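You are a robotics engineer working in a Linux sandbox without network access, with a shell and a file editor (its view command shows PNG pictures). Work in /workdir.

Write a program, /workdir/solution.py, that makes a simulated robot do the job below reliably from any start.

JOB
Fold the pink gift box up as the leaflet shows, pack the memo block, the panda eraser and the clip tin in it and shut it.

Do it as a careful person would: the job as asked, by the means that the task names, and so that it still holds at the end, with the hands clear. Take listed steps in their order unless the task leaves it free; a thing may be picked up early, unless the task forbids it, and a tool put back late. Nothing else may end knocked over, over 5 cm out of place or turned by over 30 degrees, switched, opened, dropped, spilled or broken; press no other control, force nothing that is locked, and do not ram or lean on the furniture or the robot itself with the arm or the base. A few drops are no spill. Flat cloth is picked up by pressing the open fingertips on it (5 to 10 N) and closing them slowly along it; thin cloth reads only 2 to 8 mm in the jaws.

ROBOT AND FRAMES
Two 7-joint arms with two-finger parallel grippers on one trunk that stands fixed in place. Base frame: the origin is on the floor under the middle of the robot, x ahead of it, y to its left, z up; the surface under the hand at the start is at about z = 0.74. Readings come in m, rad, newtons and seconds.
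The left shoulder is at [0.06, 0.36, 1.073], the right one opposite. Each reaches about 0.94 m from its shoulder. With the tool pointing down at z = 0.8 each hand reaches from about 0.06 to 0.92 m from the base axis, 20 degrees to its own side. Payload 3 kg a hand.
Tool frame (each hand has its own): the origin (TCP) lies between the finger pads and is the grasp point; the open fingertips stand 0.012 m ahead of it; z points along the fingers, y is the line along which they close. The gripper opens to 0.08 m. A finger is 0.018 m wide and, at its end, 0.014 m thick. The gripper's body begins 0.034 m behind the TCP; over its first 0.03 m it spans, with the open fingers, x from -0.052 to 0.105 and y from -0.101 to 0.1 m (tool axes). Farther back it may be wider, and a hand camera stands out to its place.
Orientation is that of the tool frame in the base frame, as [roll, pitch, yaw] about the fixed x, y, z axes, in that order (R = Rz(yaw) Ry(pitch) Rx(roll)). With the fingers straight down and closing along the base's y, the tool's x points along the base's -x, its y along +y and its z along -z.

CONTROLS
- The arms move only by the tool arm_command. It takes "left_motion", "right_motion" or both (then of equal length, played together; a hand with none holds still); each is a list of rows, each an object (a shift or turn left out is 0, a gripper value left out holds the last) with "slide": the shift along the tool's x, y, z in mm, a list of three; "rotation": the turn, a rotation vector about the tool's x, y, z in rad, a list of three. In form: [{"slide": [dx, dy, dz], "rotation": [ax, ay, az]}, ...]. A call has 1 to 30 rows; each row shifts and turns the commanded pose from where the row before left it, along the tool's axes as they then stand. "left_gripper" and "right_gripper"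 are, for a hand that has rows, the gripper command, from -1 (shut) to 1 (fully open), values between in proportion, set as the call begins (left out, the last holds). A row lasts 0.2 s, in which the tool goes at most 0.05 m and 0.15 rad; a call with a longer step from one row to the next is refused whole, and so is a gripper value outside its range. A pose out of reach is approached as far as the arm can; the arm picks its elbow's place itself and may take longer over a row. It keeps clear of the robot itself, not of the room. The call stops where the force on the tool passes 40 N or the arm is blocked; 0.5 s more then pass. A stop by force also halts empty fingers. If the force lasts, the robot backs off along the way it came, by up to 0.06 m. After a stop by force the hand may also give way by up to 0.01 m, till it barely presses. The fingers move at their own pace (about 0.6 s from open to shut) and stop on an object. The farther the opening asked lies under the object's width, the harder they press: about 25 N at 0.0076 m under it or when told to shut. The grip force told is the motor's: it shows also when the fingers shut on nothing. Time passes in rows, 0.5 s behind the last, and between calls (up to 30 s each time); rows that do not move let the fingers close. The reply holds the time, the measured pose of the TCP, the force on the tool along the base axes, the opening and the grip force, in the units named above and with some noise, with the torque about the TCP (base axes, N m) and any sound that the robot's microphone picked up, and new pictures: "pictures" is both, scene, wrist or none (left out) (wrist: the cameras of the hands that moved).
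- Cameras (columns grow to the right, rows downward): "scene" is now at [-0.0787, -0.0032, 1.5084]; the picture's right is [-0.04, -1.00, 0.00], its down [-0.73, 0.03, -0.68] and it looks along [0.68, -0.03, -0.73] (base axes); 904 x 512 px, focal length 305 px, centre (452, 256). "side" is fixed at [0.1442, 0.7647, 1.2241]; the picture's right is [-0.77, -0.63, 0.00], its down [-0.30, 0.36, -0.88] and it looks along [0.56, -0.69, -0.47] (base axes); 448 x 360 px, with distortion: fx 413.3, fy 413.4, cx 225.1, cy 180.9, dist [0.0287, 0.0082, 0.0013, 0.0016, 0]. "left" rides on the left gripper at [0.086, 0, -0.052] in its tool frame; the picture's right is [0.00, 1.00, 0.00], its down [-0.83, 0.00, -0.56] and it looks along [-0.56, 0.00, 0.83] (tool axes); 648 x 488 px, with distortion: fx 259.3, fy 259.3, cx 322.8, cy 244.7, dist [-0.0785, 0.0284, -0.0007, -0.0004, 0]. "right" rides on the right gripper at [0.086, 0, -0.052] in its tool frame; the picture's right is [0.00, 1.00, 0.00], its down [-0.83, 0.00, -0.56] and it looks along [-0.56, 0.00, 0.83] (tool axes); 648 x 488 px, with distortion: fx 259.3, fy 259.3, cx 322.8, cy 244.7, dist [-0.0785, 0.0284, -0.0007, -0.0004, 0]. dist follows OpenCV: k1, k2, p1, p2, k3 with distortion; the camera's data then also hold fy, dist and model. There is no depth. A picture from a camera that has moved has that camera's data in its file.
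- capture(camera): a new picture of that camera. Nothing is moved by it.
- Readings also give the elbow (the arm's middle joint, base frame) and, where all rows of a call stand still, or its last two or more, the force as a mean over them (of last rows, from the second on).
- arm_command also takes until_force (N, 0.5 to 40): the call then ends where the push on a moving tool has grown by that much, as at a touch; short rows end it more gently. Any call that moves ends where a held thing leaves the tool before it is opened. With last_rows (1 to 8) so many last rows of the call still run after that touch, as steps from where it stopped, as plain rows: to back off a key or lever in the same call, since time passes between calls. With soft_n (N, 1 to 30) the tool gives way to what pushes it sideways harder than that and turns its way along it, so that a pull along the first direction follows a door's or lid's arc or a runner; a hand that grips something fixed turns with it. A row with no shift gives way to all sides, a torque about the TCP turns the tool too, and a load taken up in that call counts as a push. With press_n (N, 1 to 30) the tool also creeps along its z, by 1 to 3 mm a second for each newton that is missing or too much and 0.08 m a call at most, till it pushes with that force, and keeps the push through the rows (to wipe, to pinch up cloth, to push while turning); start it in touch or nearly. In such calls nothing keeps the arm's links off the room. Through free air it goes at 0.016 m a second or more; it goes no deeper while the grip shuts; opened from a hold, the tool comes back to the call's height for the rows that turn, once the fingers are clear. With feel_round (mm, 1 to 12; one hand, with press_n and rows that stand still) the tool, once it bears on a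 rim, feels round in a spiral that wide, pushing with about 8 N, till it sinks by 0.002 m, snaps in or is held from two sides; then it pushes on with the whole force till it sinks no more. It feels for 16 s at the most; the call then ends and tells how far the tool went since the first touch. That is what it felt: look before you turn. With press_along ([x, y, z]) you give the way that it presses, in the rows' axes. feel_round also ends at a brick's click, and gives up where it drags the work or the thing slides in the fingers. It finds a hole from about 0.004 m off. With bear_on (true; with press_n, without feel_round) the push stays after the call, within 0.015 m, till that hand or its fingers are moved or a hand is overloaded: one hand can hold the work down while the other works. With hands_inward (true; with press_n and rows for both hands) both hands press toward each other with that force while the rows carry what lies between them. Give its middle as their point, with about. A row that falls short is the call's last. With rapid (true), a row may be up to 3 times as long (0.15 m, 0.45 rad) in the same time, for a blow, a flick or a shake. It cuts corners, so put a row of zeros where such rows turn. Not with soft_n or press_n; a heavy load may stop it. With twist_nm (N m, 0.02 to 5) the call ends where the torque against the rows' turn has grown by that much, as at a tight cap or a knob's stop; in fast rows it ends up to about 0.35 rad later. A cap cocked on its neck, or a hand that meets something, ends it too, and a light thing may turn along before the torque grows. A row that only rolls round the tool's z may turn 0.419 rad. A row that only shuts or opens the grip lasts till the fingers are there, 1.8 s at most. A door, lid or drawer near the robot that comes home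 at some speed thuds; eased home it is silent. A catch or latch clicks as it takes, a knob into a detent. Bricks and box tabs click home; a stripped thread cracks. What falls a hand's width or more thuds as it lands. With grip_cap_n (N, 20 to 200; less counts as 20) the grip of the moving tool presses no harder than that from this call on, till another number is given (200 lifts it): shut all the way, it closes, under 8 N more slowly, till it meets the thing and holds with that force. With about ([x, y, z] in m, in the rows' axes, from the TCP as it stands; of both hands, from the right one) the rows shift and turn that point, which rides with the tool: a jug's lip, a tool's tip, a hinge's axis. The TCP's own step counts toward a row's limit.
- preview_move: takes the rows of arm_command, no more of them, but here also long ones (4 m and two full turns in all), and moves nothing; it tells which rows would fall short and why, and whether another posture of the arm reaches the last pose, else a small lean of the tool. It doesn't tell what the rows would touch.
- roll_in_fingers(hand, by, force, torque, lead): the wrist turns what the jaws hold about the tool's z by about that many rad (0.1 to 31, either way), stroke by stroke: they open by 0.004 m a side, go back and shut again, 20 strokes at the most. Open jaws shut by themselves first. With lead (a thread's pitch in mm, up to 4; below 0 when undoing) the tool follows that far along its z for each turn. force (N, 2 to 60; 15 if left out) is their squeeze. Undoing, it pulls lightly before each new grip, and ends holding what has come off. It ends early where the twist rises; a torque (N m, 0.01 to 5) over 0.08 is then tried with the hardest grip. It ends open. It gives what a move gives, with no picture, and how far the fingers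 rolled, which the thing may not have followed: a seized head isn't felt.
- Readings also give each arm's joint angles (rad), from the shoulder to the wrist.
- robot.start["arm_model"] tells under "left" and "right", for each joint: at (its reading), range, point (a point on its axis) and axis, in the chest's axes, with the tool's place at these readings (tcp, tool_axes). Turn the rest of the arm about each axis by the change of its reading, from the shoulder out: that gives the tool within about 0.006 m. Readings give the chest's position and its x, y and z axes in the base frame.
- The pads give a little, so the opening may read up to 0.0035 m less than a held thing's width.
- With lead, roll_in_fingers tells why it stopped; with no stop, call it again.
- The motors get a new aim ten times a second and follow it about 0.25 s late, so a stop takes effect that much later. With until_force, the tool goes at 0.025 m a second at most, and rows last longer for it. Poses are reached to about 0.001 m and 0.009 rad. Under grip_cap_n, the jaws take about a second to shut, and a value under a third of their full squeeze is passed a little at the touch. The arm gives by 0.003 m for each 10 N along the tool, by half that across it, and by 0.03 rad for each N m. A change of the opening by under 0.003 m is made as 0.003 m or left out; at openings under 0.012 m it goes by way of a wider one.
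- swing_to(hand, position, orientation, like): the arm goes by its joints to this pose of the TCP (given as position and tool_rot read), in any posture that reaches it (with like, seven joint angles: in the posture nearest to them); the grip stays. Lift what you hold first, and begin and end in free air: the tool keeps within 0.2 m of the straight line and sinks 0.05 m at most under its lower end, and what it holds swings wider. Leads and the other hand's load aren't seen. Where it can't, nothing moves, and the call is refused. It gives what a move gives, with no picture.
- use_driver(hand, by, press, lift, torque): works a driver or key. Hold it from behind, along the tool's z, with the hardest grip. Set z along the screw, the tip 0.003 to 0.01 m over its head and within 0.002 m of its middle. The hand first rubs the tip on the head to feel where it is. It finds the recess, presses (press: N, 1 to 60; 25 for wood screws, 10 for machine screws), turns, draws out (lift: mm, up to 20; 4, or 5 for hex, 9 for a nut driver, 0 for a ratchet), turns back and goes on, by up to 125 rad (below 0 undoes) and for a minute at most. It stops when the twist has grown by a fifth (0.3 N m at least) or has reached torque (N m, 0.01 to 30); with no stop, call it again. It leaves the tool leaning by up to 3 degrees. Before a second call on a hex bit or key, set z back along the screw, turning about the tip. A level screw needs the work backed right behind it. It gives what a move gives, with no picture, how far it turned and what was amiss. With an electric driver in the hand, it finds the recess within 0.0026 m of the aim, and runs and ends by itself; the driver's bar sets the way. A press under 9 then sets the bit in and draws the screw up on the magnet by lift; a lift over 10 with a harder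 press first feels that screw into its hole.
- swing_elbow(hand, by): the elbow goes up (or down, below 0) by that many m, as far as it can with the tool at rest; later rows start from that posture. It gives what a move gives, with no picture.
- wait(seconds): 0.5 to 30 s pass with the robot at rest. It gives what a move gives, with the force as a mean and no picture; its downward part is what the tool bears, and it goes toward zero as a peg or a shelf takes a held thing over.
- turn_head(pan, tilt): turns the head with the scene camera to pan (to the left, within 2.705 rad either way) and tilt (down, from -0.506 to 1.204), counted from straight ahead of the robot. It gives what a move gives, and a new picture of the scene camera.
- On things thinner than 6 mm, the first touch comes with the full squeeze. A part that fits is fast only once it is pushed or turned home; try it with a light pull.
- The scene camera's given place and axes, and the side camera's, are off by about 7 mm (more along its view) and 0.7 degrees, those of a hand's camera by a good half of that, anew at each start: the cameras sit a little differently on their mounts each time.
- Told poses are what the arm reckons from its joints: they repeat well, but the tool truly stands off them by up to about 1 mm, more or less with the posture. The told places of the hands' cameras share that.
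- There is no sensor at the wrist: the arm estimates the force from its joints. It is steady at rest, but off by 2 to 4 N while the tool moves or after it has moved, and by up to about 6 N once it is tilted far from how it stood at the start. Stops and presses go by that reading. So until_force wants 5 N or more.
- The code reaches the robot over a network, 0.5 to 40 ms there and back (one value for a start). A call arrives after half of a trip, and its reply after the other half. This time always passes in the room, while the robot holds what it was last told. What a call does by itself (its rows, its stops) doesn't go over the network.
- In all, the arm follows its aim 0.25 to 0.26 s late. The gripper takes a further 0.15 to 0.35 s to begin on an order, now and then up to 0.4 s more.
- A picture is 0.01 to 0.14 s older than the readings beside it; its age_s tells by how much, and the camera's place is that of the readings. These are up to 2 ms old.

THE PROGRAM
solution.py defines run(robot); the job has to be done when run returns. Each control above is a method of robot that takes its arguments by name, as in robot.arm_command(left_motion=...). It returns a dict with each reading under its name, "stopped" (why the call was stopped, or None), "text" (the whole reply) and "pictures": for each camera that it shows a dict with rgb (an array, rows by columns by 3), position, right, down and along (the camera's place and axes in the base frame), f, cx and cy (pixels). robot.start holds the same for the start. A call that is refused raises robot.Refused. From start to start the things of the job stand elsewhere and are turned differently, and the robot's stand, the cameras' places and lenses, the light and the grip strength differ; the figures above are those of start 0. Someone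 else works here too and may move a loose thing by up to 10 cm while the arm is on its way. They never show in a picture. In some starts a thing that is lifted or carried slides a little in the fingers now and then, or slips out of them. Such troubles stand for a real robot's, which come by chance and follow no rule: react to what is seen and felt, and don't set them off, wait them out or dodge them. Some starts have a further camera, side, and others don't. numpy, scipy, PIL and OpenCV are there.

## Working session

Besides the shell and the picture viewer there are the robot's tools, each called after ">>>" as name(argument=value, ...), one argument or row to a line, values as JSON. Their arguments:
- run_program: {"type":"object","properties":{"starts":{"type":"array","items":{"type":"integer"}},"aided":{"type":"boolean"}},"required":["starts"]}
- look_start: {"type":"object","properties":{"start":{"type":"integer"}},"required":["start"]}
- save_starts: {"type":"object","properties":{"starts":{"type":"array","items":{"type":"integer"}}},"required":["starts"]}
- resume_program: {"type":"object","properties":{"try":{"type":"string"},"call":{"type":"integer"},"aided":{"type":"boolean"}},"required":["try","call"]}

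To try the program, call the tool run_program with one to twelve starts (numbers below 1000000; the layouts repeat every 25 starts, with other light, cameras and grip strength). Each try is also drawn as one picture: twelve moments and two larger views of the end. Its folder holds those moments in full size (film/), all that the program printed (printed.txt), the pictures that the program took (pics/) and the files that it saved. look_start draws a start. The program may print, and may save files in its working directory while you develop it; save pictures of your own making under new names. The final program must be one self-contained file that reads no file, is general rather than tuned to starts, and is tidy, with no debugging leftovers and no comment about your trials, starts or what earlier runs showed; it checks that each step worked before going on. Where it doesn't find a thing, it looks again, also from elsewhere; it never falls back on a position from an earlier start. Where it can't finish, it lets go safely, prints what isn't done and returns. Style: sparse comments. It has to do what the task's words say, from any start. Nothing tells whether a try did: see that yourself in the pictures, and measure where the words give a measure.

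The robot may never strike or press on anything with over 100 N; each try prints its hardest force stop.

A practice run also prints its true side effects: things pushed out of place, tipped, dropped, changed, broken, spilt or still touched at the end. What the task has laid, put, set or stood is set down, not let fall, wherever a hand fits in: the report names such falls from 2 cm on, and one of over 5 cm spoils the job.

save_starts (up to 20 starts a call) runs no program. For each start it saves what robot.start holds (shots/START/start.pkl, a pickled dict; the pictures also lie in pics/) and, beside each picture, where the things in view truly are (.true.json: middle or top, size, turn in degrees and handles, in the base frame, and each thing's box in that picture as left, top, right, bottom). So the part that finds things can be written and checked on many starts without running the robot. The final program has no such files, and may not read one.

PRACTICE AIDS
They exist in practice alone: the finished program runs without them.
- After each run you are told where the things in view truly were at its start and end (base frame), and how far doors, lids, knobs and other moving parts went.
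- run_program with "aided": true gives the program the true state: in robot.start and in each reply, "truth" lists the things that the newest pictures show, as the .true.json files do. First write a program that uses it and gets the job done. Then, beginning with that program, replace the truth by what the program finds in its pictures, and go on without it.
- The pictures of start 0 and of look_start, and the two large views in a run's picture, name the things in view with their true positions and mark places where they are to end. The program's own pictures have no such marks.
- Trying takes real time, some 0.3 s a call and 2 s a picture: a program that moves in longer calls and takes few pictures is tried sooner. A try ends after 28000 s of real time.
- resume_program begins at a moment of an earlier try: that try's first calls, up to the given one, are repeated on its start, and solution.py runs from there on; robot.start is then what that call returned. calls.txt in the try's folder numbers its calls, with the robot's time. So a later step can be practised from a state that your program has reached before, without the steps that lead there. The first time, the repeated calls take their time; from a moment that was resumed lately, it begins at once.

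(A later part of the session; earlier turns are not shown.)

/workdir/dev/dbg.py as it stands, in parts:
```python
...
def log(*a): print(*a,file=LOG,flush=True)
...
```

>>> run_program(
  starts=[7,19,4,23],
  aided=true,
)

```text
start 7: the program ran to its end; ended at 794 s after 406 calls; force stops 1, the hardest at 40 N; side effects: gift lid is still touched; picture: runs/043_start7/film.png
truly, at the start (base frame, m): pink gift box middle [0.514, 0.095, 0.741], turned -2.0 degrees; memo block middle [0.516, -0.215, 0.753], turned -65.0 degrees; pink gift box inside top [0.514, 0.097, 0.743], turned -2.0 degrees; panda eraser middle [0.59, -0.186, 0.752], turned -74.0 degrees; clip tin middle [0.434, -0.248, 0.753], turned -68.0 degrees; blue present tray middle [0.508, -0.218, 0.746], turned -158.0 degrees; pink gift box inner wall middle [0.509, -0.067, 0.741], turned to -0.0 degrees (shut 90.0, open 0.0); pink gift box back wall middle [0.517, 0.201, 0.741], turned to -0.0 degrees (shut 90.0, open 0.0); pink gift box left back ear middle [0.401, 0.204, 0.741], turned to 0.0 degrees (shut 90.0, open 0.0); pink gift box wall top middle [0.51, -0.039, 0.741], turned to -0.0 degrees (shut 90.0, open 0.0); pink gift box left side middle [0.398, 0.098, 0.741], turned to 0.0 degrees (shut 90.0, open 0.0); pink gift box lid middle [0.52, 0.302, 0.741], turned to 0.0 degrees (shut 90.0, open 0.0); pink gift box right back ear middle [0.633, 0.197, 0.741], turned to 0.0 degrees (shut 90.0, open 0.0); pink gift box front wall middle [0.511, -0.011, 0.741], turned to -0.0 degrees (shut 90.0, open 0.0); pink gift box right side middle [0.63, 0.092, 0.741], turned to 0.0 degrees (shut 90.0, open 0.0); pink gift box left lid wing middle [0.415, 0.308, 0.741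], turned to 0.0 degrees (shut 90.0, open 0.0)
truly, at the end (base frame, m): pink gift box middle [0.458, 0.078, 0.741], turned -7.0 degrees; memo block middle [0.516, -0.215, 0.753], turned -65.0 degrees; pink gift box inside top [0.458, 0.08, 0.743], turned -7.0 degrees; panda eraser middle [0.59, -0.186, 0.752], turned -74.0 degrees; clip tin middle [0.434, -0.248, 0.753], turned -68.0 degrees; pink gift box lid middle [0.485, 0.283, 0.741], turned to 0.0 degrees (shut 90.0, open 0.0); pink gift box back wall middle [0.472, 0.183, 0.741], turned to -0.0 degrees (shut 90.0, open 0.0); pink gift box left lid wing middle [0.38, 0.3, 0.742], turned to 0.6 degrees (shut 90.0, open 0.0); pink gift box left back ear middle [0.404, 0.163, 0.766], turned to 91.3 degrees (shut 90.0, open 0.0); pink gift box right lid wing middle [0.572, 0.275, 0.76], turned to 87.8 degrees (shut 90.0, open 0.0); pink gift box right back ear middle [0.532, 0.148, 0.766], turned to 88.2 degrees (shut 90.0, open 0.0); pink gift box lid flap middle [0.497, 0.379, 0.744], turned to 6.8 degrees (shut 90.0, open 0.0); pink gift box left side middle [0.367, 0.09, 0.766], turned to 89.6 degrees (shut 90.0, open 0.0); pink gift box right side middle [0.549, 0.066, 0.766], turned to 89.5 degrees (shut 90.0, open 0.0); pink gift box inner wall middle [0.448, 0.004, 0.767], turned to 97.0 degrees (shut 90.0, open 0.0); pink gift box wall top middle [0.448, 0.0, 0.791], turned to 82.1 degrees (shut 90.0, open 0.0)
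truly, parts that move: pink gift box inner wall turns from 90 (shut) to 0 (open) degrees: -0 at the start, -0 to 108.2 on the way, 97 at the end; pink gift box back wall turns from 90 (shut) to 0 (open) degrees: -0 at the start, -7.7 to 1.1 on the way, -0 at the end; pink gift box left back ear turns from 90 (shut) to 0 (open) degrees: 0 at the start, -34.6 to 157.4 on the way, 91.3 at the end; pink gift box wall top turns from 90 (shut) to 0 (open) degrees: -0 at the start, -0.5 to 96.4 on the way, 82.1 at the end; pink gift box left side turns from 90 (shut) to 0 (open) degrees: 0 at the start, 0 to 150 on the way, 89.6 at the end; pink gift box lid turns from 90 (shut) to 0 (open) degrees: 0 at the start, -0.3 to 5.9 on the way, 0 at the end; pink gift box right back ear turns from 90 (shut) to 0 (open) degrees: 0 at the start, -29.7 to 156.8 on the way, 88.2 at the end; pink gift box front wall turns from 90 (shut) to 0 (open) degrees: -0 at the start, -0.4 to 93.2 on the way, 89.5 at the end
HARD at call 231
FAILED in fold_lid the box can't be made out call 406

start 19: the program ran to its end; ended at 603 s after 297 calls; force stops 2, the hardest at 40 N; side effects: gift lid is still touched; picture: runs/043_start19/film.png
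truly, at the start (base frame, m): pink gift box middle [0.635, 0.186, 0.741], turned 14.0 degrees; memo block middle [0.731, -0.164, 0.753], turned -3.0 degrees; pink gift box inside top [0.634, 0.188, 0.743], turned 14.0 degrees; panda eraser middle [0.739, -0.084, 0.752], turned -12.0 degrees; clip tin middle [0.722, -0.252, 0.753], turned -6.0 degrees; pink gift box left back ear middle [0.497, 0.261, 0.741], turned to 0.0 degrees (shut 90.0, open 0.0); blue present tray middle [0.73, -0.172, 0.746], turned -96.0 degrees; pink gift box left side middle [0.522, 0.159, 0.741], turned to 0.0 degrees (shut 90.0, open 0.0); pink gift box left lid wing middle [0.482, 0.365, 0.741], turned to 0.0 degrees (shut 90.0, open 0.0); pink gift box back wall middle [0.609, 0.29, 0.741], turned to -0.0 degrees (shut 90.0, open 0.0); pink gift box lid middle [0.585, 0.388, 0.741], turned to 0.0 degrees (shut 90.0, open 0.0); pink gift box left front ear middle [0.548, 0.054, 0.741], turned to -0.0 degrees (shut 90.0, open 0.0); pink gift box front wall middle [0.66, 0.083, 0.741], turned to -0.0 degrees (shut 90.0, open 0.0); pink gift box wall top middle [0.667, 0.056, 0.741], turned to -0.0 degrees (shut 90.0, open 0.0); pink gift box right back ear middle [0.722, 0.317, 0.741], turned to 0.0 degrees (shut 90.0, open 0.0); pink gift box lid flap middle [0.562, 0.481, 0.741], turned to 0.0 degrees (shut 90.0, open 0.0)
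truly, at the end (base frame, m): pink gift box middle [0.502, 0.041, 0.742], turned -19.0 degrees; memo block middle [0.731, -0.164, 0.753], turned -3.0 degrees; pink gift box inside top [0.503, 0.043, 0.743], turned -19.0 degrees; panda eraser middle [0.739, -0.084, 0.752], turned -12.0 degrees; clip tin middle [0.722, -0.252, 0.753], turned -6.0 degrees; pink gift box left lid wing middle [0.477, 0.272, 0.757], turned to 55.8 degrees (shut 90.0, open 0.0); pink gift box lid middle [0.569, 0.237, 0.741], turned to 0.0 degrees (shut 90.0, open 0.0); pink gift box back wall middle [0.536, 0.142, 0.742], turned to -0.0 degrees (shut 90.0, open 0.0); pink gift box left back ear middle [0.467, 0.139, 0.767], turned to 82.5 degrees (shut 90.0, open 0.0); pink gift box lid flap middle [0.6, 0.329, 0.742], turned to 0.2 degrees (shut 90.0, open 0.0); pink gift box right lid wing middle [0.653, 0.212, 0.76], turned to 87.8 degrees (shut 90.0, open 0.0); pink gift box right back ear middle [0.588, 0.094, 0.767], turned to 91.3 degrees (shut 90.0, open 0.0); pink gift box left side middle [0.415, 0.071, 0.766], turned to 88.7 degrees (shut 90.0, open 0.0); pink gift box right side middle [0.589, 0.011, 0.766], turned to 88.7 degrees (shut 90.0, open 0.0); pink gift box left front ear middle [0.417, -0.013, 0.767], turned to 89.6 degrees (shut 90.0, open 0.0); pink gift box inner wall middle [0.478, -0.03, 0.768], turned to 99.4 degrees (shut 90.0, open 0.0)
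truly, parts that move: pink gift box left back ear turns from 90 (shut) to 0 (open) degrees: 0 at the start, -28.3 to 143.1 on the way, 82.5 at the end; pink gift box left side turns from 90 (shut) to 0 (open) degrees: 0 at the start, 0 to 148.3 on the way, 88.7 at the end; pink gift box left lid wing turns from 90 (shut) to 0 (open) degrees: 0 at the start, 0 to 81.2 on the way, 55.8 at the end; pink gift box back wall turns from 90 (shut) to 0 (open) degrees: -0 at the start, -8.2 to 1.2 on the way, -0 at the end; pink gift box lid turns from 90 (shut) to 0 (open) degrees: 0 at the start, -0.4 to 6.3 on the way, 0 at the end; pink gift box left front ear turns from 90 (shut) to 0 (open) degrees: -0 at the start, -27.8 to 155.9 on the way, 89.6 at the end; pink gift box front wall turns from 90 (shut) to 0 (open) degrees: -0 at the start, -0.4 to 90.9 on the way, 89.5 at the end; pink gift box wall top turns from 90 (shut) to 0 (open) degrees: -0 at the start, -0.5 to 97.9 on the way, 79.6 at the end
HARD at call 103
HARD at call 258
FAILED in fold_lid the box can't be made out call 297

start 4: the program ran to its end; ended at 75 s after 53 calls; force stops 2, the hardest at 40 N; side effects: none; picture: runs/043_start4/film.png
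truly, at the start (base frame, m): pink gift box middle [0.549, 0.138, 0.741], turned -31.0 degrees; memo block middle [0.637, -0.169, 0.753], turned 57.0 degrees; pink gift box inside top [0.55, 0.14, 0.743], turned -31.0 degrees; panda eraser middle [0.572, -0.122, 0.752], turned 48.0 degrees; clip tin middle [0.708, -0.22, 0.753], turned 54.0 degrees; pink gift box left side middle [0.45, 0.198, 0.741], turned to 0.0 degrees (shut 90.0, open 0.0); pink gift box left front ear middle [0.394, 0.106, 0.741], turned to -0.0 degrees (shut 90.0, open 0.0); pink gift box front wall middle [0.494, 0.047, 0.741], turned to -0.0 degrees (shut 90.0, open 0.0); pink gift box left back ear middle [0.505, 0.289, 0.741], turned to 0.0 degrees (shut 90.0, open 0.0); blue present tray middle [0.643, -0.173, 0.746], turned -36.0 degrees; pink gift box back wall middle [0.604, 0.229, 0.741], turned to -0.0 degrees (shut 90.0, open 0.0); pink gift box wall top middle [0.48, 0.023, 0.741], turned to -0.0 degrees (shut 90.0, open 0.0); pink gift box inner wall middle [0.466, 0.0, 0.741], turned to 0.0 degrees (shut 90.0, open 0.0); pink gift box right side middle [0.649, 0.078, 0.741], turned to 0.0 degrees (shut 90.0, open 0.0); pink gift box right front ear middle [0.593, -0.014, 0.741], turned to -0.0 degrees (shut 90.0, open 0.0); pink gift box right back ear middle [0.703, 0.169, 0.741], turned to 0.0 degrees (shut 90.0, open 0.0)
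truly, at the end (base frame, m): pink gift box middle [0.505, 0.229, 0.741], turned -8.0 degrees; memo block middle [0.637, -0.169, 0.753], turned 57.0 degrees; pink gift box inside top [0.505, 0.23, 0.743], turned -8.0 degrees; panda eraser middle [0.572, -0.122, 0.752], turned 48.0 degrees; clip tin middle [0.708, -0.22, 0.753], turned 54.0 degrees; pink gift box back wall middle [0.519, 0.334, 0.741], turned to 0.0 degrees (shut 90.0, open 0.0); pink gift box left back ear middle [0.404, 0.349, 0.742], turned to 0.4 degrees (shut 90.0, open 0.0); pink gift box left side middle [0.39, 0.244, 0.742], turned to 0.3 degrees (shut 90.0, open 0.0); blue present tray middle [0.643, -0.173, 0.746], turned -36.0 degrees; pink gift box lid middle [0.532, 0.434, 0.742], turned to -0.0 degrees (shut 90.0, open 0.0); pink gift box left lid wing middle [0.427, 0.451, 0.742], turned to 0.1 degrees (shut 90.0, open 0.0); pink gift box right back ear middle [0.634, 0.318, 0.742], turned to 0.2 degrees (shut 90.0, open 0.0); pink gift box right side middle [0.62, 0.213, 0.742], turned to 0.2 degrees (shut 90.0, open 0.0); pink gift box front wall middle [0.491, 0.123, 0.742], turned to 0.1 degrees (shut 90.0, open 0.0); pink gift box left front ear middle [0.376, 0.137, 0.742], turned to -0.0 degrees (shut 90.0, open 0.0); pink gift box right lid wing middle [0.637, 0.423, 0.742], turned to 0.1 degrees (shut 90.0, open 0.0)
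truly, parts that move: pink gift box left side turns from 90 (shut) to 0 (open) degrees: 0 at the start, 0 to 0.3 on the way, 0.3 at the end; pink gift box left front ear turns from 90 (shut) to 0 (open) degrees: -0 at the start, -0 to -0 on the way, -0 at the end; pink gift box front wall turns from 90 (shut) to 0 (open) degrees: -0 at the start, -0 to 0.1 on the way, 0.1 at the end; pink gift box left back ear turns from 90 (shut) to 0 (open) degrees: 0 at the start, 0 to 0.4 on the way, 0.4 at the end; pink gift box back wall turns from 90 (shut) to 0 (open) degrees: -0 at the start, -0 to 0.1 on the way, 0 at the end; pink gift box wall top turns from 90 (shut) to 0 (open) degrees: -0 at the start, -0 to -0 on the way, -0 at the end; pink gift box inner wall turns from 90 (shut) to 0 (open) degrees: 0 at the start, 0 to 0 on the way, -0 at the end; pink gift box right side turns from 90 (shut) to 0 (open) degrees: 0 at the start, 0 to 0.2 on the way, 0.2 at the end
HARD at call 29
HARD at call 46
FAILED in prepare the box won't slide into reach call 53

start 23: the program ran to its end; ended at 337 s after 169 calls; force stops 2, the hardest at 40 N; side effects: gift lid is still touched; picture: runs/043_start23/film.png
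truly, at the start (base frame, m): pink gift box middle [0.714, 0.175, 0.741], turned 25.0 degrees; memo block middle [0.73, -0.17, 0.753], turned -26.0 degrees; pink gift box inside top [0.713, 0.176, 0.743], turned 25.0 degrees; panda eraser middle [0.769, -0.1, 0.752], turned -35.0 degrees; clip tin middle [0.687, -0.246, 0.753], turned -29.0 degrees; pink gift box left back ear middle [0.564, 0.221, 0.741], turned to 0.0 degrees (shut 90.0, open 0.0); pink gift box left lid wing middle [0.528, 0.32, 0.741], turned to 0.0 degrees (shut 90.0, open 0.0); pink gift box left side middle [0.609, 0.125, 0.741], turned to 0.0 degrees (shut 90.0, open 0.0); pink gift box back wall middle [0.669, 0.271, 0.741], turned to -0.0 degrees (shut 90.0, open 0.0); pink gift box lid middle [0.625, 0.362, 0.741], turned to -0.0 degrees (shut 90.0, open 0.0); pink gift box left front ear middle [0.655, 0.028, 0.741], turned to -0.0 degrees (shut 90.0, open 0.0); pink gift box lid flap middle [0.584, 0.45, 0.741], turned to 0.0 degrees (shut 90.0, open 0.0); blue present tray middle [0.726, -0.177, 0.746], turned -119.0 degrees; pink gift box front wall middle [0.759, 0.079, 0.741], turned to -0.0 degrees (shut 90.0, open 0.0); pink gift box right back ear middle [0.774, 0.32, 0.741], turned to 0.0 degrees (shut 90.0, open 0.0); pink gift box right lid wing middle [0.72, 0.41, 0.741], turned to 0.0 degrees (shut 90.0, open 0.0)
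truly, at the end (base frame, m): pink gift box middle [0.655, 0.168, 0.742], turned 7.0 degrees; memo block middle [0.73, -0.17, 0.753], turned -26.0 degrees; pink gift box inside top [0.655, 0.17, 0.743], turned 7.0 degrees; panda eraser middle [0.769, -0.1, 0.752], turned -35.0 degrees; clip tin middle [0.687, -0.246, 0.753], turned -29.0 degrees; pink gift box lid middle [0.63, 0.374, 0.741], turned to 0.0 degrees (shut 90.0, open 0.0); pink gift box back wall middle [0.642, 0.274, 0.741], turned to -0.0 degrees (shut 90.0, open 0.0); pink gift box right lid wing middle [0.735, 0.39, 0.742], turned to 0.3 degrees (shut 90.0, open 0.0); pink gift box left lid wing middle [0.524, 0.364, 0.741], turned to -0.0 degrees (shut 90.0, open 0.0); pink gift box lid flap middle [0.618, 0.47, 0.742], turned to 0.6 degrees (shut 90.0, open 0.0); pink gift box right back ear middle [0.711, 0.252, 0.767], turned to 92.6 degrees (shut 90.0, open 0.0); pink gift box left back ear middle [0.58, 0.24, 0.768], turned to 84.7 degrees (shut 90.0, open 0.0); pink gift box left front ear middle [0.601, 0.084, 0.768], turned to 92.1 degrees (shut 90.0, open 0.0); pink gift box right front ear middle [0.743, 0.076, 0.767], turned to 35.1 degrees (shut 90.0, open 0.0); pink gift box wall top middle [0.671, 0.035, 0.742], turned to 0.1 degrees (shut 90.0, open 0.0); pink gift box front wall middle [0.668, 0.063, 0.742], turned to 0.5 degrees (shut 90.0, open 0.0)
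truly, parts that move: pink gift box left back ear turns from 90 (shut) to 0 (open) degrees: 0 at the start, -27.9 to 145.9 on the way, 84.7 at the end; pink gift box left lid wing turns from 90 (shut) to 0 (open) degrees: 0 at the start, 0 to 0 on the way, -0 at the end; pink gift box left side turns from 90 (shut) to 0 (open) degrees: 0 at the start, -1.9 to 148.2 on the way, 86.7 at the end; pink gift box back wall turns from 90 (shut) to 0 (open) degrees: -0 at the start, -7.8 to 0.3 on the way, -0 at the end; pink gift box lid turns from 90 (shut) to 0 (open) degrees: -0 at the start, -0.4 to 6 on the way, 0 at the end; pink gift box left front ear turns from 90 (shut) to 0 (open) degrees: -0 at the start, -27.8 to 157.7 on the way, 92.1 at the end; pink gift box lid flap turns from 90 (shut) to 0 (open) degrees: 0 at the start, 0 to 0.6 on the way, 0.6 at the end; pink gift box front wall turns from 90 (shut) to 0 (open) degrees: -0 at the start, -0.2 to 1.8 on the way, 0.5 at the end
HARD at call 104
HARD at call 154
FAILED in fold_ears the ears don't stay in call 169
```

```bash
cd /workdir; cat > dev/lg.sh <<'E'
#!/bin/sh
# lg.sh run from to [width]
awk -v a=$2 -v b=$3 '{ if ($1 ~ /^[0-9]+$/) n=$1; if (n>=a && n<=b && $2!="capture" && !($2=="wait" && NF==2)) print }' /workdir/runs/*$1/log.txt | sed 's/  */ /g; s/\[ /[/g; s/ \]/]/g; s/(the readings.*//' | cut -c1-${4:-170}
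E
chmod +x dev/lg.sh; dev/lg.sh 043_start4 8 53 | grep -v "^[0-9]* l \[-\?[01]\.[0-9]* \(69\|70\|71\)"; echo; dev/lg.sh 043_start7 222 262
```

```text
FIT v3 left good 128 0.52 at [544.1 133.6] -31.1 doubt [0.2 0.3 0.1] err [-2.3 -6.5] -0.0 
13 l [-0.4 30.3 21.9] F [-3 2 0] w80 |o1 [2 6 1] 0 
14 l [-0.2 30.3 15.4] e[-0.2 0.3 6.7] F [1 3 2] w80 |o1 [3 7 1] 0 TOUCH
15 l [-84.1 43.3 15.] e[3.5 1.7 -0.4] F [3 5 15] w79 |o1 [-52 9 1] 8 
16 l [-4.2 34.6 32.6] e[-0.5 0.2 17.2] F [-2 2 0] w80 |o2 [16 -9 1] -14 
FIT v5 left good 79 0.42 at [496.3 167.3] -23.8 doubt [0.2 0.3 0.1] err [-5.8 -3.9] -0.3 
20 l [0.5 30.3 22.2] F [-3 2 2] w80 |o1 [5 4 1] 1 
21 l [0.4 30.7 15.1] e[0.4 0.7 6.4] F [-2 1 2] w80 |o1 [6 3 1] 1 TOUCH
22 l [-39.9 100. 14.9] e[4. -1.4 -0.2] F [1 -1 16] w80 |o2 [-20 61 1] 8 
23 l [3.2 43.5 32.8] e[0.2 0.1 17.7] F [0 3 -1] w80 |o2 [13 -2 1] -9 
FIT v6 left good 79 0.42 at [494.3 230.2] -16.3 doubt [0.2 0.4 0.1] err [-6.2 -3.] -0.2 
27 l [0.3 30.7 21.6] F [-1 2 2] w80 |o1 [6 3 1] 0 
28 l [-0. 30.7 15.2] e[-0. 0.7 6.5] F [0 3 1] w80 |o1 [6 3 1] 0 TOUCH
HARD at call 29
29 l [10.5 -9. 15.2] e[0.2 13.6 0.] ea8 F [-1 1 0] w80 |o2 [16 -31 1] 4 stopped in row 12 (left hand): the force on the tool passed its limit at 40 N 
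30 l [4.4 23.5 39.6] e[-0.2 -0.8 24.4] F [1 3 1] w80 |o2 [7 2 1] -3 
FIT v7 left BAD 77 0.39 at [494.1 193.9] -12.3 doubt [0.2 0.3 0.1] err [-6.5 -3.] -0.4 
34 l [-41. 70.4 250.6] F [0 1 1] w80 |o2 [7 2 1] -3 
FIT v8 left good 129 0.52 at [494.2 190.3] -11.6 doubt [0.2 0.4 0.1] err [-5.7 -6.6] 0.3 
37 l [-0.6 30.6 22.7] F [-2 3 3] w80 |o2 [5 7 1] -0 
38 l [0. 30.5 15.2] e[0. 0.5 6.5] F [-1 2 1] w80 |o2 [6 6 1] -0 TOUCH
39 l [-11. 82.1 15.1] e[1.8 -2.2 -0.1] F [0 -2 14] w80 |o2 [0 51 1] 4 
40 l [1.8 40.1 33.9] e[-0.5 -0.5 18.7] F [1 2 0] w80 |o2 [10 6 1] -4 
FIT v9 left good 79 0.40 at [496.6 237.9] -8.0 doubt [0.2 0.3 0.1] err [-6.6 -3.] -0.4 
44 l [0.3 31.2 21.2] F [1 3 2] w80 |o2 [7 3 1] 0 
45 l [0.6 30.3 15.2] e[0.6 0.3 6.5] F [1 2 0] w80 |o2 [7 3 1] 0 TOUCH
HARD at call 46
46 l [3.8 19.2 15.1] e[-3.9 51.9 -0.1] ea10 F [0 3 1] w80 |o2 [10 -8 1] 0 stopped in row 7 (left hand): the force on the tool passed its limit at 40 N 
47 l [1.7 27.7 40.3] e[0.4 -0.9 25.2] F [2 1 -1] w80 |o2 [7 2 1] -0 
FIT v10 left BAD 75 0.38 at [497.2 226.5] -8.0 doubt [0.3 0.3 0.1] err [-7.3 -3.3] -0.5 
51 l [-40.6 70.8 249.3] F [-1 3 1] w80 |o1 [7 2 1] -0 
FIT v11 left good 130 0.52 at [501.8 223.1] -7.5 doubt [0.2 0.4 0.1] err [-2.2 -6.2] 0.1 
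FAILED in prepare the box won't slide into reach call 53

222 l [10.2 189.8 15.4] e[0.2 -0.2 6.7] F [-1 0 4] w80 |o1 [0 18 1] -0 TOUCH
223 l [10.4 189.8 15.] F [-2 0 23] w80 |o2 [0 19 2] -0 
224 r [-0.3 -120.6 199.4] F [1 2 2] w80 |o23 [0 19 2] -0 
FIT v26 right good 152 0.94 at [470.9 236.7] -1.9 doubt [0.4 0.2 0.1] err [-0.4 -0.8] 0.1 front=7(None)
227 l [9.7 171.6 33.1] e[-1. -0.1 18.1] F [0 -1 3] w80 |o4 [0 0 2] -0 
228 l [0.4 70.4 200.4] F [0 1 2] w80 |o2 [0 0 2] -0 
229 l [-0. 30.5 21.4] F [0 1 4] w80 |o1 [0 0 2] -0 
230 l [1. 30. 15.9] e[1. 0. 7.2] F [-1 -1 3] w80 |o2 [0 0 1] -0 rs=86 TOUCH
HARD at call 231
231 l [-4.7 -3.3 15.3] e[7.8 29.5 -0.6] ea2 F [-1 1 4] w80 |o3 [-6 -30 1] -0 rs=85 ls=86 stopped in row 10 (left hand): the force on the tool passed its limit at 40 N 
232 l [0.4 24.9 40.3] e[0.1 -0.1 25.] F [-1 0 2] w80 |o1 [-1 -2 1] -1 
233 l [-0.1 71.3 199.4] F [0 0 3] w80 |o1 [-1 -2 1] -1 
FIT v27 left good 166 0.78 at [464.8 207.6] -2.0 doubt [0.3 0.2 0.1] err [0.3 0.2] 0.0 
236 l [-0.1 30. 21.5] F [-1 0 3] w80 |o1 [-1 -1 1] -0 
237 l [0.2 30.4 15.5] e[0.2 0.4 6.8] F [0 1 4] w80 |o0 [-1 -1 1] -0 TOUCH
238 l [-6.7 0.6 15.3] F [0 3 14] w80 |o1 [-4 -27 1] 1 ls=83 
239 l [-1.5 24.5 35.9] e[-0.4 -0.5 20.4] F [0 1 2] w80 |o0 [2 -2 1] -0 
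240 l [-0.3 70.9 200.3] F [-1 -1 1] w80 |o3 [2 -2 1] -0 
FIT v28 left good 164 0.77 at [459.7 181.7] -1.0 doubt [0.3 0.2 0.1] err [0.1 0.3] 0.1 
243 l [10. 190.5 21.2] F [0 0 2] w80 |o2 [0 -1 1] -0 
244 l [10.3 190.7 15.4] e[0.3 0.7 6.7] F [-1 0 4] w80 |o3 [0 -1 2] -0 TOUCH
245 l [10.4 190.7 15.1] F [-4 2 22] w80 |o3 [0 -1 2] -0 
246 r [-0.2 -120.6 199.9] F [-1 0 0] w80 |o23 [0 -1 2] -0 
FIT v29 right good 162 0.95 at [459.3 180.1] -0.9 doubt [0.4 0.2 0.1] err [-0.5 -1.3] -0.0 front=6(0.1)
249 l [10.9 192.1 33.9] e[0. -0.2 18.8] F [1 1 2] w80 |o2 [1 1 2] -0 
250 l [-0. 44.3 22.4] F [-1 0 3] w0/31N |o1 [1 1 2] -0 
251 l [0.2 45.5 17.8] e[0.2 0.5 9.1] F [-1 2 6] w0/31N |o2 [1 1 1] -0 TOUCH
252 l [0.4 45.1 15.6] e[0.2 -0.4 -2.2] F [-5 5 25] w0/31N |o1 [1 1 1] -0 
253 r [-0.8 -150.9 199.5] F [-1 -1 3] w80 |o27 [1 1 1] -0 
FIT v30 right good 149 0.94 at [459.4 180.2] -0.8 doubt [0.4 0.2 0.1] err [-0.6 -0.4] 0.0 
256 r [-1.1 -204.3 17.3] F [-1 0 1] w0/31N |o28 [1 1 1] -0 
257 r [-0.9 -204.7 12.5] e[-0.9 -0.6 4.8] F [0 0 1] w0/31N |o25 [1 1 1] -0 TOUCH
258 r [-0.3 -203.9 12.7] F [0 0 0] w0/31N |o25 [1 1 1] -0 
259 r [-0.3 -197.2 12.9] e[-0.3 -12.1 -0.1] F [0 2 1] w0/31N |o25 [1 1 1] -0 TOUCH
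260 r [0.1 -196.7 12.4] e[0.1 -4.5 0.6] F [-3 -13 8] w0/31N |o25 [1 1 1] -0 
261 r [0.7 -190.8 42.7] e[0.7 -3.2 -0.2] F [3 -8 1] w0/31N |o25 [1 1 1] -0 iw=8 wt=9 fw=9 
262 r [0.6 -176.6 70.4] e[0.6 -2.5 -0.1] F [0 -6 0] w0/31N |o25 [1 1 1] -0 iw=12 wt=13 fw=23 
```

```bash
cd /workdir; dev/lg.sh 043_start7 150 221 150| cut -c1-140 | grep -v "^[0-9]* [lr] \[[-0-9. ]*\] F \[[-0-9 ]*\] w80 " ; echo; dev/lg.sh 043_start7 263 312 150
```

```text
150 r [0. -162.5 70.8] F [1 0 1] w0/31N |o2 [1 18 1] -0 
151 r [-0.3 -141.4 93.6] F [0 -1 0] w0/30N |o2 [1 18 1] -0 
153 r [0.3 -205.8 68.] F [1 1 2] w0/31N |o2 [1 18 1] -0 
154 l [0.6 45.3 76.2] e[0.7 -0.5 10.7] F [-1 0 4] w0/31N |o2 [1 18 1] -0 
156 l [8.7 190.1 15.3] e[-1.3 0.1 6.6] F [-2 1 3] w80 |o1 [1 18 2] -0 TOUCH
FIT v20 right good 154 0.94 at [470.3 200.6] -1.8 doubt [0.4 0.2 0.1] err [-0.3 -0.7] 0.1 front=6(None)
161 l [8.7 173.2 32.8] e[0.1 0.2 17.8] F [0 -1 4] w80 |o3 [1 0 2] -0 
164 l [10.1 189.7 15.3] e[0.1 -0.3 6.6] F [-1 1 5] w80 |o1 [1 0 2] -0 TOUCH
166 r [-0.1 -121.9 200.2] e[-0.1 -1.9 0.2] F [1 1 0] w80 |o23 [1 0 1] -0 
FIT v21 right good 161 0.95 at [470.3 200.2] -1.8 doubt [0.4 0.2 0.1] err [-0.3 -1.2] 0.1 front=6(0.1)
169 l [9.6 190.4 33.9] e[-0.4 0.3 18.9] F [-1 0 2] w80 |o1 [1 1 2] -0 
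170 l [0.1 45.1 80.6] e[0.1 0.1 58.9] F [-1 1 4] w0/31N |o2 [1 1 2] -0 left hand out of reach, a
171 l [0. 44.5 80.9] e[0. -0.5 59.2] F [0 1 4] w0/31N |o2 [1 1 2] -0 left hand out of reach, a
172 l [-0.1 44. 71.8] e[-0.1 -1. 63.1] F [0 0 5] w0/31N |o3 [1 1 2] -0 
173 l [-0.1 44. 71.8] e[-0.1 -1. 63.1] F [0 0 5] w0/31N |o3 [1 1 2] -0 left hand out of reach, a
FIT v22 right good 148 0.94 at [470.1 200.6] -1.8 doubt [0.4 0.2 0.1] err [-0.5 -0.7] 0.1 
177 r [-1.1 -204.3 17.5] F [0 -1 0] w0/30N |o3 [1 0 2] -0 
178 r [-0.5 -204.5 12.6] e[-0.5 -0.4 4.9] F [3 0 1] w0/31N |o3 [1 0 2] -0 TOUCH
179 r [-0.5 -204.5 12.6] F [3 -1 2] w0/31N |o2 [1 0 2] -0 
180 r [-0. -184.9 13.] F [0 -1 2] w0/31N |o2 [0 13 2] -0 
181 r [-0.1 -180.6 12.4] F [1 -2 5] w0/31N |o2 [0 17 2] -0 
182 r [-0.5 -175.3 42.9] F [1 1 1] w0/31N |o3 [0 18 1] -0 
183 r [0.5 -161.2 70.4] F [0 0 0] w0/31N |o3 [0 18 1] -0 
184 r [0.2 -141.7 92.1] F [0 -4 -2] w0/31N |o4 [0 18 1] -0 
186 r [-0. -205. 67.7] F [-1 1 -1] w0/31N |o3 [0 18 1] -0 
187 l [0.3 43.9 81.7] e[0.2 0.3 9.9] F [0 1 1] w0/31N |o1 [0 18 1] -0 
189 l [9.6 189.4 15.5] e[-0.4 -0.6 6.8] F [-1 -1 3] w80 |o2 [0 18 2] -0 TOUCH
FIT v23 right good 153 0.93 at [471.1 218.3] -1.9 doubt [0.4 0.2 0.1] err [-0.2 -0.9] 0.0 front=6(None)
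194 l [8.6 172.7 33.7] e[-0.1 0.9 18.5] F [-1 -1 3] w80 |o2 [0 1 2] -0 
197 l [9.6 189.4 15.4] e[-0.4 -0.6 6.7] F [-1 1 2] w80 |o2 [0 1 2] -0 TOUCH
FIT v24 right good 160 0.94 at [471. 218.1] -1.9 doubt [0.4 0.2 0.1] err [-0.3 -1.3] 0.0 front=6(0.1)
202 l [10.3 189.6 33.6] e[0.5 -0.1 18.5] F [-1 0 3] w80 |o2 [0 1 2] -0 
203 l [0.3 45.7 80.7] e[0.3 0.7 59.] F [1 1 4] w0/31N |o2 [0 1 2] -0 left hand out of reach, a
204 l [0.2 45.6 80.8] e[0.2 0.6 59.1] F [1 1 4] w0/31N |o2 [0 1 2] -0 left hand out of reach, a
205 l [0.2 45.7 80.8] e[0.2 0.7 72.1] F [1 1 4] w0/32N |o2 [0 1 2] -0 
206 l [-0.4 45.2 75.7] e[-0.4 0.2 67.] F [-1 0 5] w0/31N |o2 [0 1 2] -0 left hand out of reach, a
FIT v25 right good 145 0.92 at [470.6 218.6] -1.8 doubt [0.4 0.2 0.1] err [-0.6 -0.7] 0.1 
210 r [-1.3 -204.1 18.1] F [1 0 3] w0/20N |o2 [0 0 2] -0 
211 r [-1.2 -204.2 12.5] e[-1.2 -0.1 4.8] F [0 1 2] w0/20N |o2 [0 0 2] -0 TOUCH
212 r [0.2 -204.4 12.5] F [1 1 0] w0/19N |o2 [0 0 2] -0 
213 r [-0.1 -184.5 12.6] F [1 -1 2] w0/20N |o2 [0 13 2] -0 
214 r [0.1 -180.3 12.4] F [0 -2 4] w0/20N |o2 [0 17 2] -0 
215 r [-0. -174.5 43.] F [0 -3 1] w0/19N |o3 [0 18 1] -0 
216 r [0.1 -161.3 70.9] F [0 1 1] w0/19N |o2 [0 18 1] -0 
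217 r [0.5 -141.4 92.9] F [0 -3 2] w0/19N |o4 [0 18 1] -0 
219 r [0.5 -205. 68.4] F [0 -1 2] w0/19N |o4 [0 18 1] -0 
220 l [0. 44.9 85.6] e[-0. 0.2 9.9] F [-1 0 2] w0/31N |o1 [0 18 1] -0 

263 r [0.6 -154.6 93.7] e[0.6 -1.6 0.8] F [2 -3 3] w0/31N |o25 [1 1 1] -0 iw=12 fw=41 
265 r [0.7 -205.1 67.8] F [1 2 1] w0/31N |o26 [2 1 1] -0 iw=0 wt=-0 fw=16 
266 l [-0.3 44.7 32.4] e[-0.7 -0.3 16.8] F [0 1 3] w0/31N |o1 [1 1 1] -0 
267 l [10.1 190.2 23.] F [-1 -2 4] w80 |o1 [1 1 1] -0 
268 l [10.8 190.3 15.5] e[0.8 0.3 6.8] F [-1 -1 4] w80 |o1 [1 1 2] -0 TOUCH
269 l [10.8 190.3 15.1] F [-1 -1 22] w80 |o1 [1 1 2] -0 
270 r [0.7 -120.3 199.9] F [1 -1 2] w80 |o22 [1 1 2] -0 
FIT v31 right good 159 0.94 at [460. 181.4] -0.8 doubt [0.4 0.2 0.1] err [-0.4 0.] 0.2 front=22(None)
273 r [0.3 -203.6 34.2] F [0 -1 1] w0/30N |o22 [0 0 2] -0 
274 r [1.2 -157. 86.7] e[1.2 -2. 2.1] F [-1 -5 6] w0/31N |o22 [0 1 1] -0 iw=12 wt=12 fw=40 
275 r [0.5 -91. 107.2] F [-1 -2 3] w0/32N |o22 [0 1 2] -0 iw=6 wt=7 fw=87 rbe=88 
277 r [-0. -117.3 105.6] F [-1 0 0] w0/31N |o22 [0 1 3] -0 1 iw=4 wt=4 fw=73 bw=1 
278 r [0.4 -120.2 201.2] F [0 0 0] w80 |o22 [0 0 2] -0 bw=-0 lbe=92 iw=1 wt=1 fw=46 lfe=91 
FIT v32 right good 157 0.93 at [459.9 181.5] -0.9 doubt [0.4 0.3 0.1] err [-0.5 0.1] 0.1 front=48(45.7) top=-2(0.8)
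DONE raise_front edge 358.0 goal [458. 180.] tray -113.60550122155234
STAGE roll_front () call 280 t=545
281 r [0.6 -202.3 64.5] F [1 2 1] w34 |o23 [0 -1 2] -0 
282 r [0.9 -109.8 85.5] F [1 -3 1] w34 |o22 [0 -1 3] -0 1 iw=3 wt=4 fw=91 bw=1 
283 r [1.1 -78.6 63.3] e[1.1 -2.1 2.6] F [-1 -6 5] w34 |o21 [0 -1 1] -0 wt=50 iw=12 fw=93 lfe=118 rfe=126 bw=-0 
284 r [1.2 -73.6 61.1] e[1.2 -2.1 4.5] F [-1 -6 12] w34 |o21 [1 -1 1] -0 wt=67 rs=83 
285 r [2.5 -71.1 66.] e[2.5 -5.8 19.3] ea16 F [0 -2 7] w34 |o21 [1 -1 1] -0 iw=10 fw=92 rfe=110 lfe=110 TOUCH
286 r [2.8 -69.9 65.3] e[2.8 -4.6 29.6] ea11 F [-2 -1 8] w34 |o24 [1 -1 1] -0 wt=66 iw=18 fw=92 rfe=106 lfe=106 rs=84 TOUCH
287 r [3. -68.7 64.9] e[3. -1.9 41.2] ea9 F [0 -3 6] w31 |o24 [1 -1 1] -0 wt=69 iw=18 rfe=102 lfe=102 rs=86 TOUCH
288 r [-0.8 -67.8 17.5] F [-1 -3 8] w32/4N |o24 [1 -1 1] -0 iw=56 fw=89 wt=96 lfe=90 rfe=90 ls=90 rs=90 
289 r [-0.6 -71.8 17.8] F [2 6 5] w24/40N |o24 [1 -1 2] -0 iw=73 wt=90 lfe=90 rfe=90 bw=-1 
290 r [-0.6 -71.9 17.8] F [2 6 6] w23/38N |o25 [1 -1 2] -0 
291 r [-1.3 -74.4 18.7] e[-1.3 0.6 -1.7] F [0 8 2] w20/37N |o21 [0 -1 3] -0 1 iw=81 l=4 wt=84 bw=-5 
292 wait iw=83 wt=83
293 r [-1.5 -78.1 19.2] e[-1.5 -0.6 -1.7] F [3 3 4] w15/32N |o21 [0 -2 3] -0 1 iw=98 l=3 wt=74 bw=-4 
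295 r [-1.2 -80.6 19.2] e[-1.2 -0.6 -1.7] ea2 F [0 4 4] w12/37N |o22 [0 -2 4] -0 2 iw=108 l=6 wt=72 bw=-7 
297 r [-1.1 -80. 18.9] e[-1.1 -1.8 0.2] F [-1 -2 10] w9/40N |o20 [0 -2 1] -0 fw=90 iw=99 l=0 wt=82 bw=-0 heard: click, click
299 r [-0.9 -78.5 18.8] e[-0.9 -2.5 -0.9] F [-1 -2 8] w31 |o21 [0 -2 1] -0 iw=97 
301 r [-0.5 -76.4 107.2] e[-0.5 -0.4 -2.8] F [0 -1 1] w31 |o21 [0 -2 2] -0 fw=90 
302 r [-0.3 -119.3 198.4] e[-0.3 0.7 -1.6] F [0 0 0] w80 |o21 [0 -2 2] -0 
FIT v33 right good 100 0.94 at [459.3 181.] -0.9 doubt [0.4 0.2 0.2] err [-1.1 0.8] 0.2 front=85(89.5)
DONE roll_front edge 358.0 goal [458. 180.] tray -113.60550122155234
STAGE fold_lid () call 304 t=595
305 l [9.3 190. 33.3] e[-1.3 0.5 18.2] F [-1 0 2] w80 |o2 [1 -1 2] -0 
306 l [0.3 280.2 200.2] F [0 -1 3] w80 |o1 [1 -1 2] -0 
307 r [-1.1 -79.5 38.] e[-1.1 -1.3 -1.7] F [0 1 1] w30 |o4 [1 -1 2] -0 
308 r [-1. -79.5 38.1] e[-1. -1.3 -1.6] F [1 1 1] w9/40N |o4 [1 -1 2] -0 iw=98 fw=90 wt=83 
309 r [-1.3 -78.8 38.7] F [0 1 1] w9/40N |o3 [1 -1 2] 0 
310 r [-1.2 -78.9 38.7] F [0 2 0] w30 |o3 [1 -1 1] 0 iw=97 wt=82 fw=90 
311 r [-0.7 -78.6 109.2] F [2 -1 0] w30 |o3 [1 -1 1] 0 
312 r [-0.1 -119.1 199.3] F [0 0 2] w80 |o3 [1 -1 1] 0 
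```

```bash
cd /workdir; grep -h -m2 "out of reach" runs/043_start7/log.txt | cut -c60-420; dev/lg.sh 043_start7 313 362 130 | grep -v "^[0-9]* [lr] \[[-0-9. ]*\] F \[[-0-9 ]*\] w80 "; grep FIT runs/043_start7/log.txt | tail -3 | cut -c1-200;  cat dev/kin.py
```

```text
/30N |o26 [4 1 2] -1   left hand out of reach, approached as far as the arm can: row 14 (row 14: the arm would meet the other arm; short by 0.01 m and 0.0 rad)
N |o25 [2 2 6] -0 2 iw=1 rs=60 wt=1 fw=1 bw=-1 left hand out of reach, approached as far as the arm can: row 13 (row 13: the arm would meet the other arm; short by 0.004 m and 0.0 rad)
FIT v34 right good 101 0.94 at [458.5 80.] -0.1 doubt [0.4 0.2 0.2] err [-0.8 1.] -0.1 
315 r [-1. 163.8 17.7] e[-1. -1.2 -4.] F [-1 -4 7] w30 |o4 [1 -1 2] 0 
316 r [0.1 164.8 22.1] F [0 0 1] w30 |o4 [1 -1 2] 0 
317 r [0.1 164.6 17.6] e[0.1 -0.4 8.9] F [-1 -1 2] w30 |o3 [2 -1 2] 0 TOUCH
318 r [1.2 166. 17.] F [-5 -6 28] w30 |o3 [3 1 2] 0 
FIT v35 left good 116 0.81 at [460.4 82.3] -0.3 doubt [0.7 0.2 0.2] err [-0.2 0.9] -0.1 
322 l [146.7 254.8 19.5] F [-1 -1 4] w0/31N |o28 [1 -1 2] 0 
323 l [146.2 255.1 14.1] e[0.7 1.6 5.1] F [-1 1 3] w0/31N |o28 [1 -1 2] 0 TOUCH
324 l [145.7 254. 14.3] F [-1 0 4] w0/31N |o27 [1 -1 2] 0 
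325 l [141.2 253.6 15.] e[14.7 0.2 0.4] F [1 2 3] w0/31N |o28 [1 -1 2] 0 rlw=1 TOUCH
326 l [139.7 254.2 14.] e[3.5 0.8 0.6] F [12 4 4] w0/31N |o28 [1 0 2] 0 rlw=0 
327 l [137.4 254.8 24.4] e[2.8 1.3 -0.6] F [10 3 -1] w0/31N |o27 [1 0 2] 0 rlw=16 
328 l [132.6 254.6 35.4] e[2.6 1.1 0.4] F [10 4 3] w0/31N |o29 [1 0 2] 0 rlw=32 
329 l [125.2 254.4 44.6] e[2.6 1. 1.4] F [7 2 4] w0/31N |o27 [1 0 2] 0 rlw=49 
331 l [145.4 253. 32.6] F [-3 -1 3] w0/31N |o27 [1 0 2] 0 rlw=23 
332 l [143.7 252.8 15.5] F [0 1 5] w0/31N |o30 [1 0 2] 0 
333 l [104.5 253.1 41.7] F [3 -1 0] w0/31N |o30 [2 0 2] 0 rlw=83 
334 l [73.5 253.1 30.1] e[1.4 -0.3 1.5] F [5 0 5] w0/31N |o30 [2 0 2] 0 rlw=150 
335 wait rlw=151
336 l [121.3 253.2 41.2] F [-1 0 2] w0/31N |o30 [2 0 2] 0 rlw=88 
337 l [-144.2 254.2 98.8] e[1.3 0.8 79.8] F [-1 -1 3] w0/31N |o9 [3 -1 1] 0 llw=1 left hand out of reach, approached as far as the
338 l [-144.4 254.5 98.7] e[1.1 1.1 79.7] F [-1 -1 3] w0/31N |o5 [3 0 2] 0 left hand out of reach, approached as far as the arm ca
339 l [-144.4 254.7 98.] e[0.5 0.7 38.3] F [-1 -1 3] w0/31N |o8 [4 0 1] 0 the left forearm leant on something, up to 16 N
340 l [-145.4 253.6 98.3] F [0 0 4] w0/31N |o9 [3 0 1] 0 the left forearm leant on something, up to 21 N
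341 l [-126.9 252.5 98.2] F [0 2 3] w0/31N |o3 [4 -1 1] 0 the left forearm leant on something, up to 20 N
342 l [-122.1 252.9 98.] F [-2 1 3] w0/31N |o3 [4 -1 1] 0 
343 l [-120. 252.5 108.9] F [1 0 2] w0/31N |o3 [4 -1 1] 0 
344 l [-115.3 252.9 118.8] F [0 1 2] w0/31N |o4 [4 -1 1] 0 
345 l [-107.7 253.1 127.2] F [-1 0 3] w0/31N |o4 [4 -1 1] 0 
347 l [-121.5 252.8 94.7] e[25. -0.7 60.8] F [-1 1 3] w0/32N |o4 [4 -1 1] 0 left hand out of reach, approached as far as the arm c
348 l [-144.6 253.5 105.3] e[-0.1 0.1 89.5] F [0 0 4] w0/31N |o4 [4 -1 1] 0 left hand out of reach, approached as far as the arm c
349 l [-144.5 253.4 105.3] e[0. -0. 89.5] F [0 0 4] w0/31N |o4 [4 -1 1] 0 left hand out of reach, approached as far as the arm can
350 l [-144.5 253.3 104.3] e[-40.2 -0.1 61.3] F [1 0 3] w0/31N |o4 [4 -1 1] 0 left hand out of reach, a
351 l [-144.5 253.3 104.4] e[-72.4 -0.1 75.8] F [1 0 3] w0/31N |o4 [4 -1 1] 0 left hand out of reach, approached as far as the arm
353 l [-144.5 253.3 104.4] e[-22. -0.1 62.4] F [1 0 3] w0/31N |o4 [4 -1 1] 0 left hand out of reach, a
354 l [50.1 344.7 18.2] F [0 1 3] w0/31N |o5 [4 -2 1] 0 
355 l [49.6 344.5 12.3] e[-0.4 -0. 4.6] F [0 -1 4] w0/31N |o2 [4 -2 1] 0 TOUCH
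356 l [50.6 345.4 12.4] F [0 -1 4] w0/31N |o1 [4 -2 2] 0 
357 l [50.3 326. 12.9] F [0 1 3] w0/31N |o1 [1 -12 2] 0 
358 l [50.2 322.6 12.5] e[0.2 1.6 0.9] F [1 3 6] w0/31N |o1 [0 -14 2] -1 
359 l [50.2 320.5 23.6] F [2 3 1] w0/31N |o5 [-1 -16 2] -1 l=2 lf=5 
360 l [51.1 317. 34.1] e[1.1 2.7 -0.4] F [3 7 2] w0/31N |o8 [-2 -17 1] -1 l=4 lf=13 
361 l [50.4 308.7 43.1] e[0.4 2.1 -0.1] F [1 7 1] w0/32N |o7 [-4 -21 2] -1 lf=28 
362 wait l=3 lf=29
FIT v38 left BAD 31 0.17 at [603.6 148.8] 39.0 doubt [1.4 1.3 0.6] err [135.6  89.5] 46.3 far wing=73(87.9) near wing=81(0.6) flap=97(6.8)
FIT v39 left BAD 20 0.10 at [346.  168.1] -41.3 doubt [1.4 1.5 0.6] err [-122.4   75.5] -34.1 far wing=92(87.8) near wing=87(0.6) flap=93(6.8)
FIT v40 left BAD 19 0.08 at [329.4 184.7] -44.0 doubt [2.  2.7 1.1] err [-141.2   89.4] -36.6 far wing=79(87.8) near wing=86(0.6) flap=90(6.8)
import numpy as np,pickle
from scipy.spatial.transform import Rotation as Rot
from scipy.optimize import least_squares
st=pickle.load(open('/workdir/shots/0/start.pkl','rb')); M=st['arm_model']; CH=np.array(st['chest position'])
DOWN=np.array([[-1.,0,0],[0,1,0],[0,0,-1]])
def rz(a): return Rot.from_rotvec([0,0,np.radians(a)]).as_matrix()
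def ry(a): return Rot.from_rotvec([0,np.radians(a),0]).as_matrix()
def rx(a): return Rot.from_rotvec([np.radians(a),0,0]).as_matrix()
def fk(h,q):
    m=M[h]; R=np.eye(3); t=np.zeros(3); pts=[]; ax=[]
    for i in range(7):
        p=np.array(m['point'][i]); a=np.array(m['axis'][i]); a=a/np.linalg.norm(a)
        pts.append(R@p+t+CH); ax.append(R@a)
        Ri=Rot.from_rotvec(a*(q[i]-m['at'][i])).as_matrix()
        t=t+R@(p-Ri@p); R=R@Ri
    return R@np.array(m['tcp'])+t+CH, R@np.array(m['tool_axes']).T, np.array(pts), np.array(ax)
def ik(h,p,R,q0=None,w=0.02):
    m=M[h]; q=np.array(m['at'] if q0 is None else q0); lo,hi=np.array(m['range']).T; lo=lo.copy(); lo[3]=0.47
    ref=np.array([0,0,0,2,0,1,-0.8]); W=np.array([.3,.3,1,.1,.5,.1,.1])
    p0,R0,_,_=fk(h,q); rv=Rot.from_matrix(R@R0.T).as_rotvec()
    for s in list(np.linspace(0.1,1,10))+[1]*25:
        pt=p0+(p-p0)*s; Rt=Rot.from_rotvec(rv*s).as_matrix()@R0
        for k in range(2):
            x,Q,P,A=fk(h,q); J=np.vstack([np.cross(A,x-P).T,A.T*.3]); e=np.r_[pt-x,Rot.from_matrix(Rt@Q.T).as_rotvec()*.3]
            free=np.ones(7)
            for it in range(2):
                Jf=J*free; Ji=Jf.T@np.linalg.inv(Jf@Jf.T+1e-4*np.eye(6))
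                dq=Ji@e+(np.diag(free)-Ji@Jf)@(W*(ref-q))*.3
                free=free*((q+dq>lo)&(q+dq<hi))
            q=np.clip(q+np.clip(dq,-.3,.3),lo,hi)
    x,Q,P,A=fk(h,q)
    return q,np.linalg.norm(x-p)*1000,np.degrees(Rot.from_matrix(R@Q.T).magnitude()),P
if __name__=='__main__':
  np.set_printoptions(precision=2,suppress=True,linewidth=150)
  def t(name,h,p,R):
    for c in ((585,200),(555,240),(500,180)):
        q,e,a,P=ik(h,np.array([c[0]+p[0],c[1]+p[1],740+p[2]])/1000,R); print(name,c,q,'err %.0f %.1f'%(e,a),'slack %.0f'%(719-np.linalg.norm(P[4]-P[0])*1000))
  t('hold38','right',(20,-160,17),rx(38)@rz(-90)@DOWN)
  t('hold20','right',(20,-160,17),rx(20)@rz(-90)@DOWN)
  t('hold0','right',(20,-160,17),rz(90)@DOWN)
  t('ear25','right',(140,-120,40),rx(25)@rz(-90)@DOWN)
  t('ear15o','right',(140,-120,40),rx(15)@rz(90)@DOWN)
  t('ear15o','right',(100,-120,40),rx(15)@rz(90)@DOWN)
  t('ear15o','right',(82,-40,40),rx(15)@rz(90)@DOWN)
  t('roll','right',(0,-70,30),DOWN)
  t('far','left',(158,0,12),ry(15)@rz(-90)@DOWN)
  t('near','left',(-158,0,12),ry(-15)@rz(-90)@DOWN)
  t('lhold','left',(20,200,15),rz(-90)@DOWN)
```

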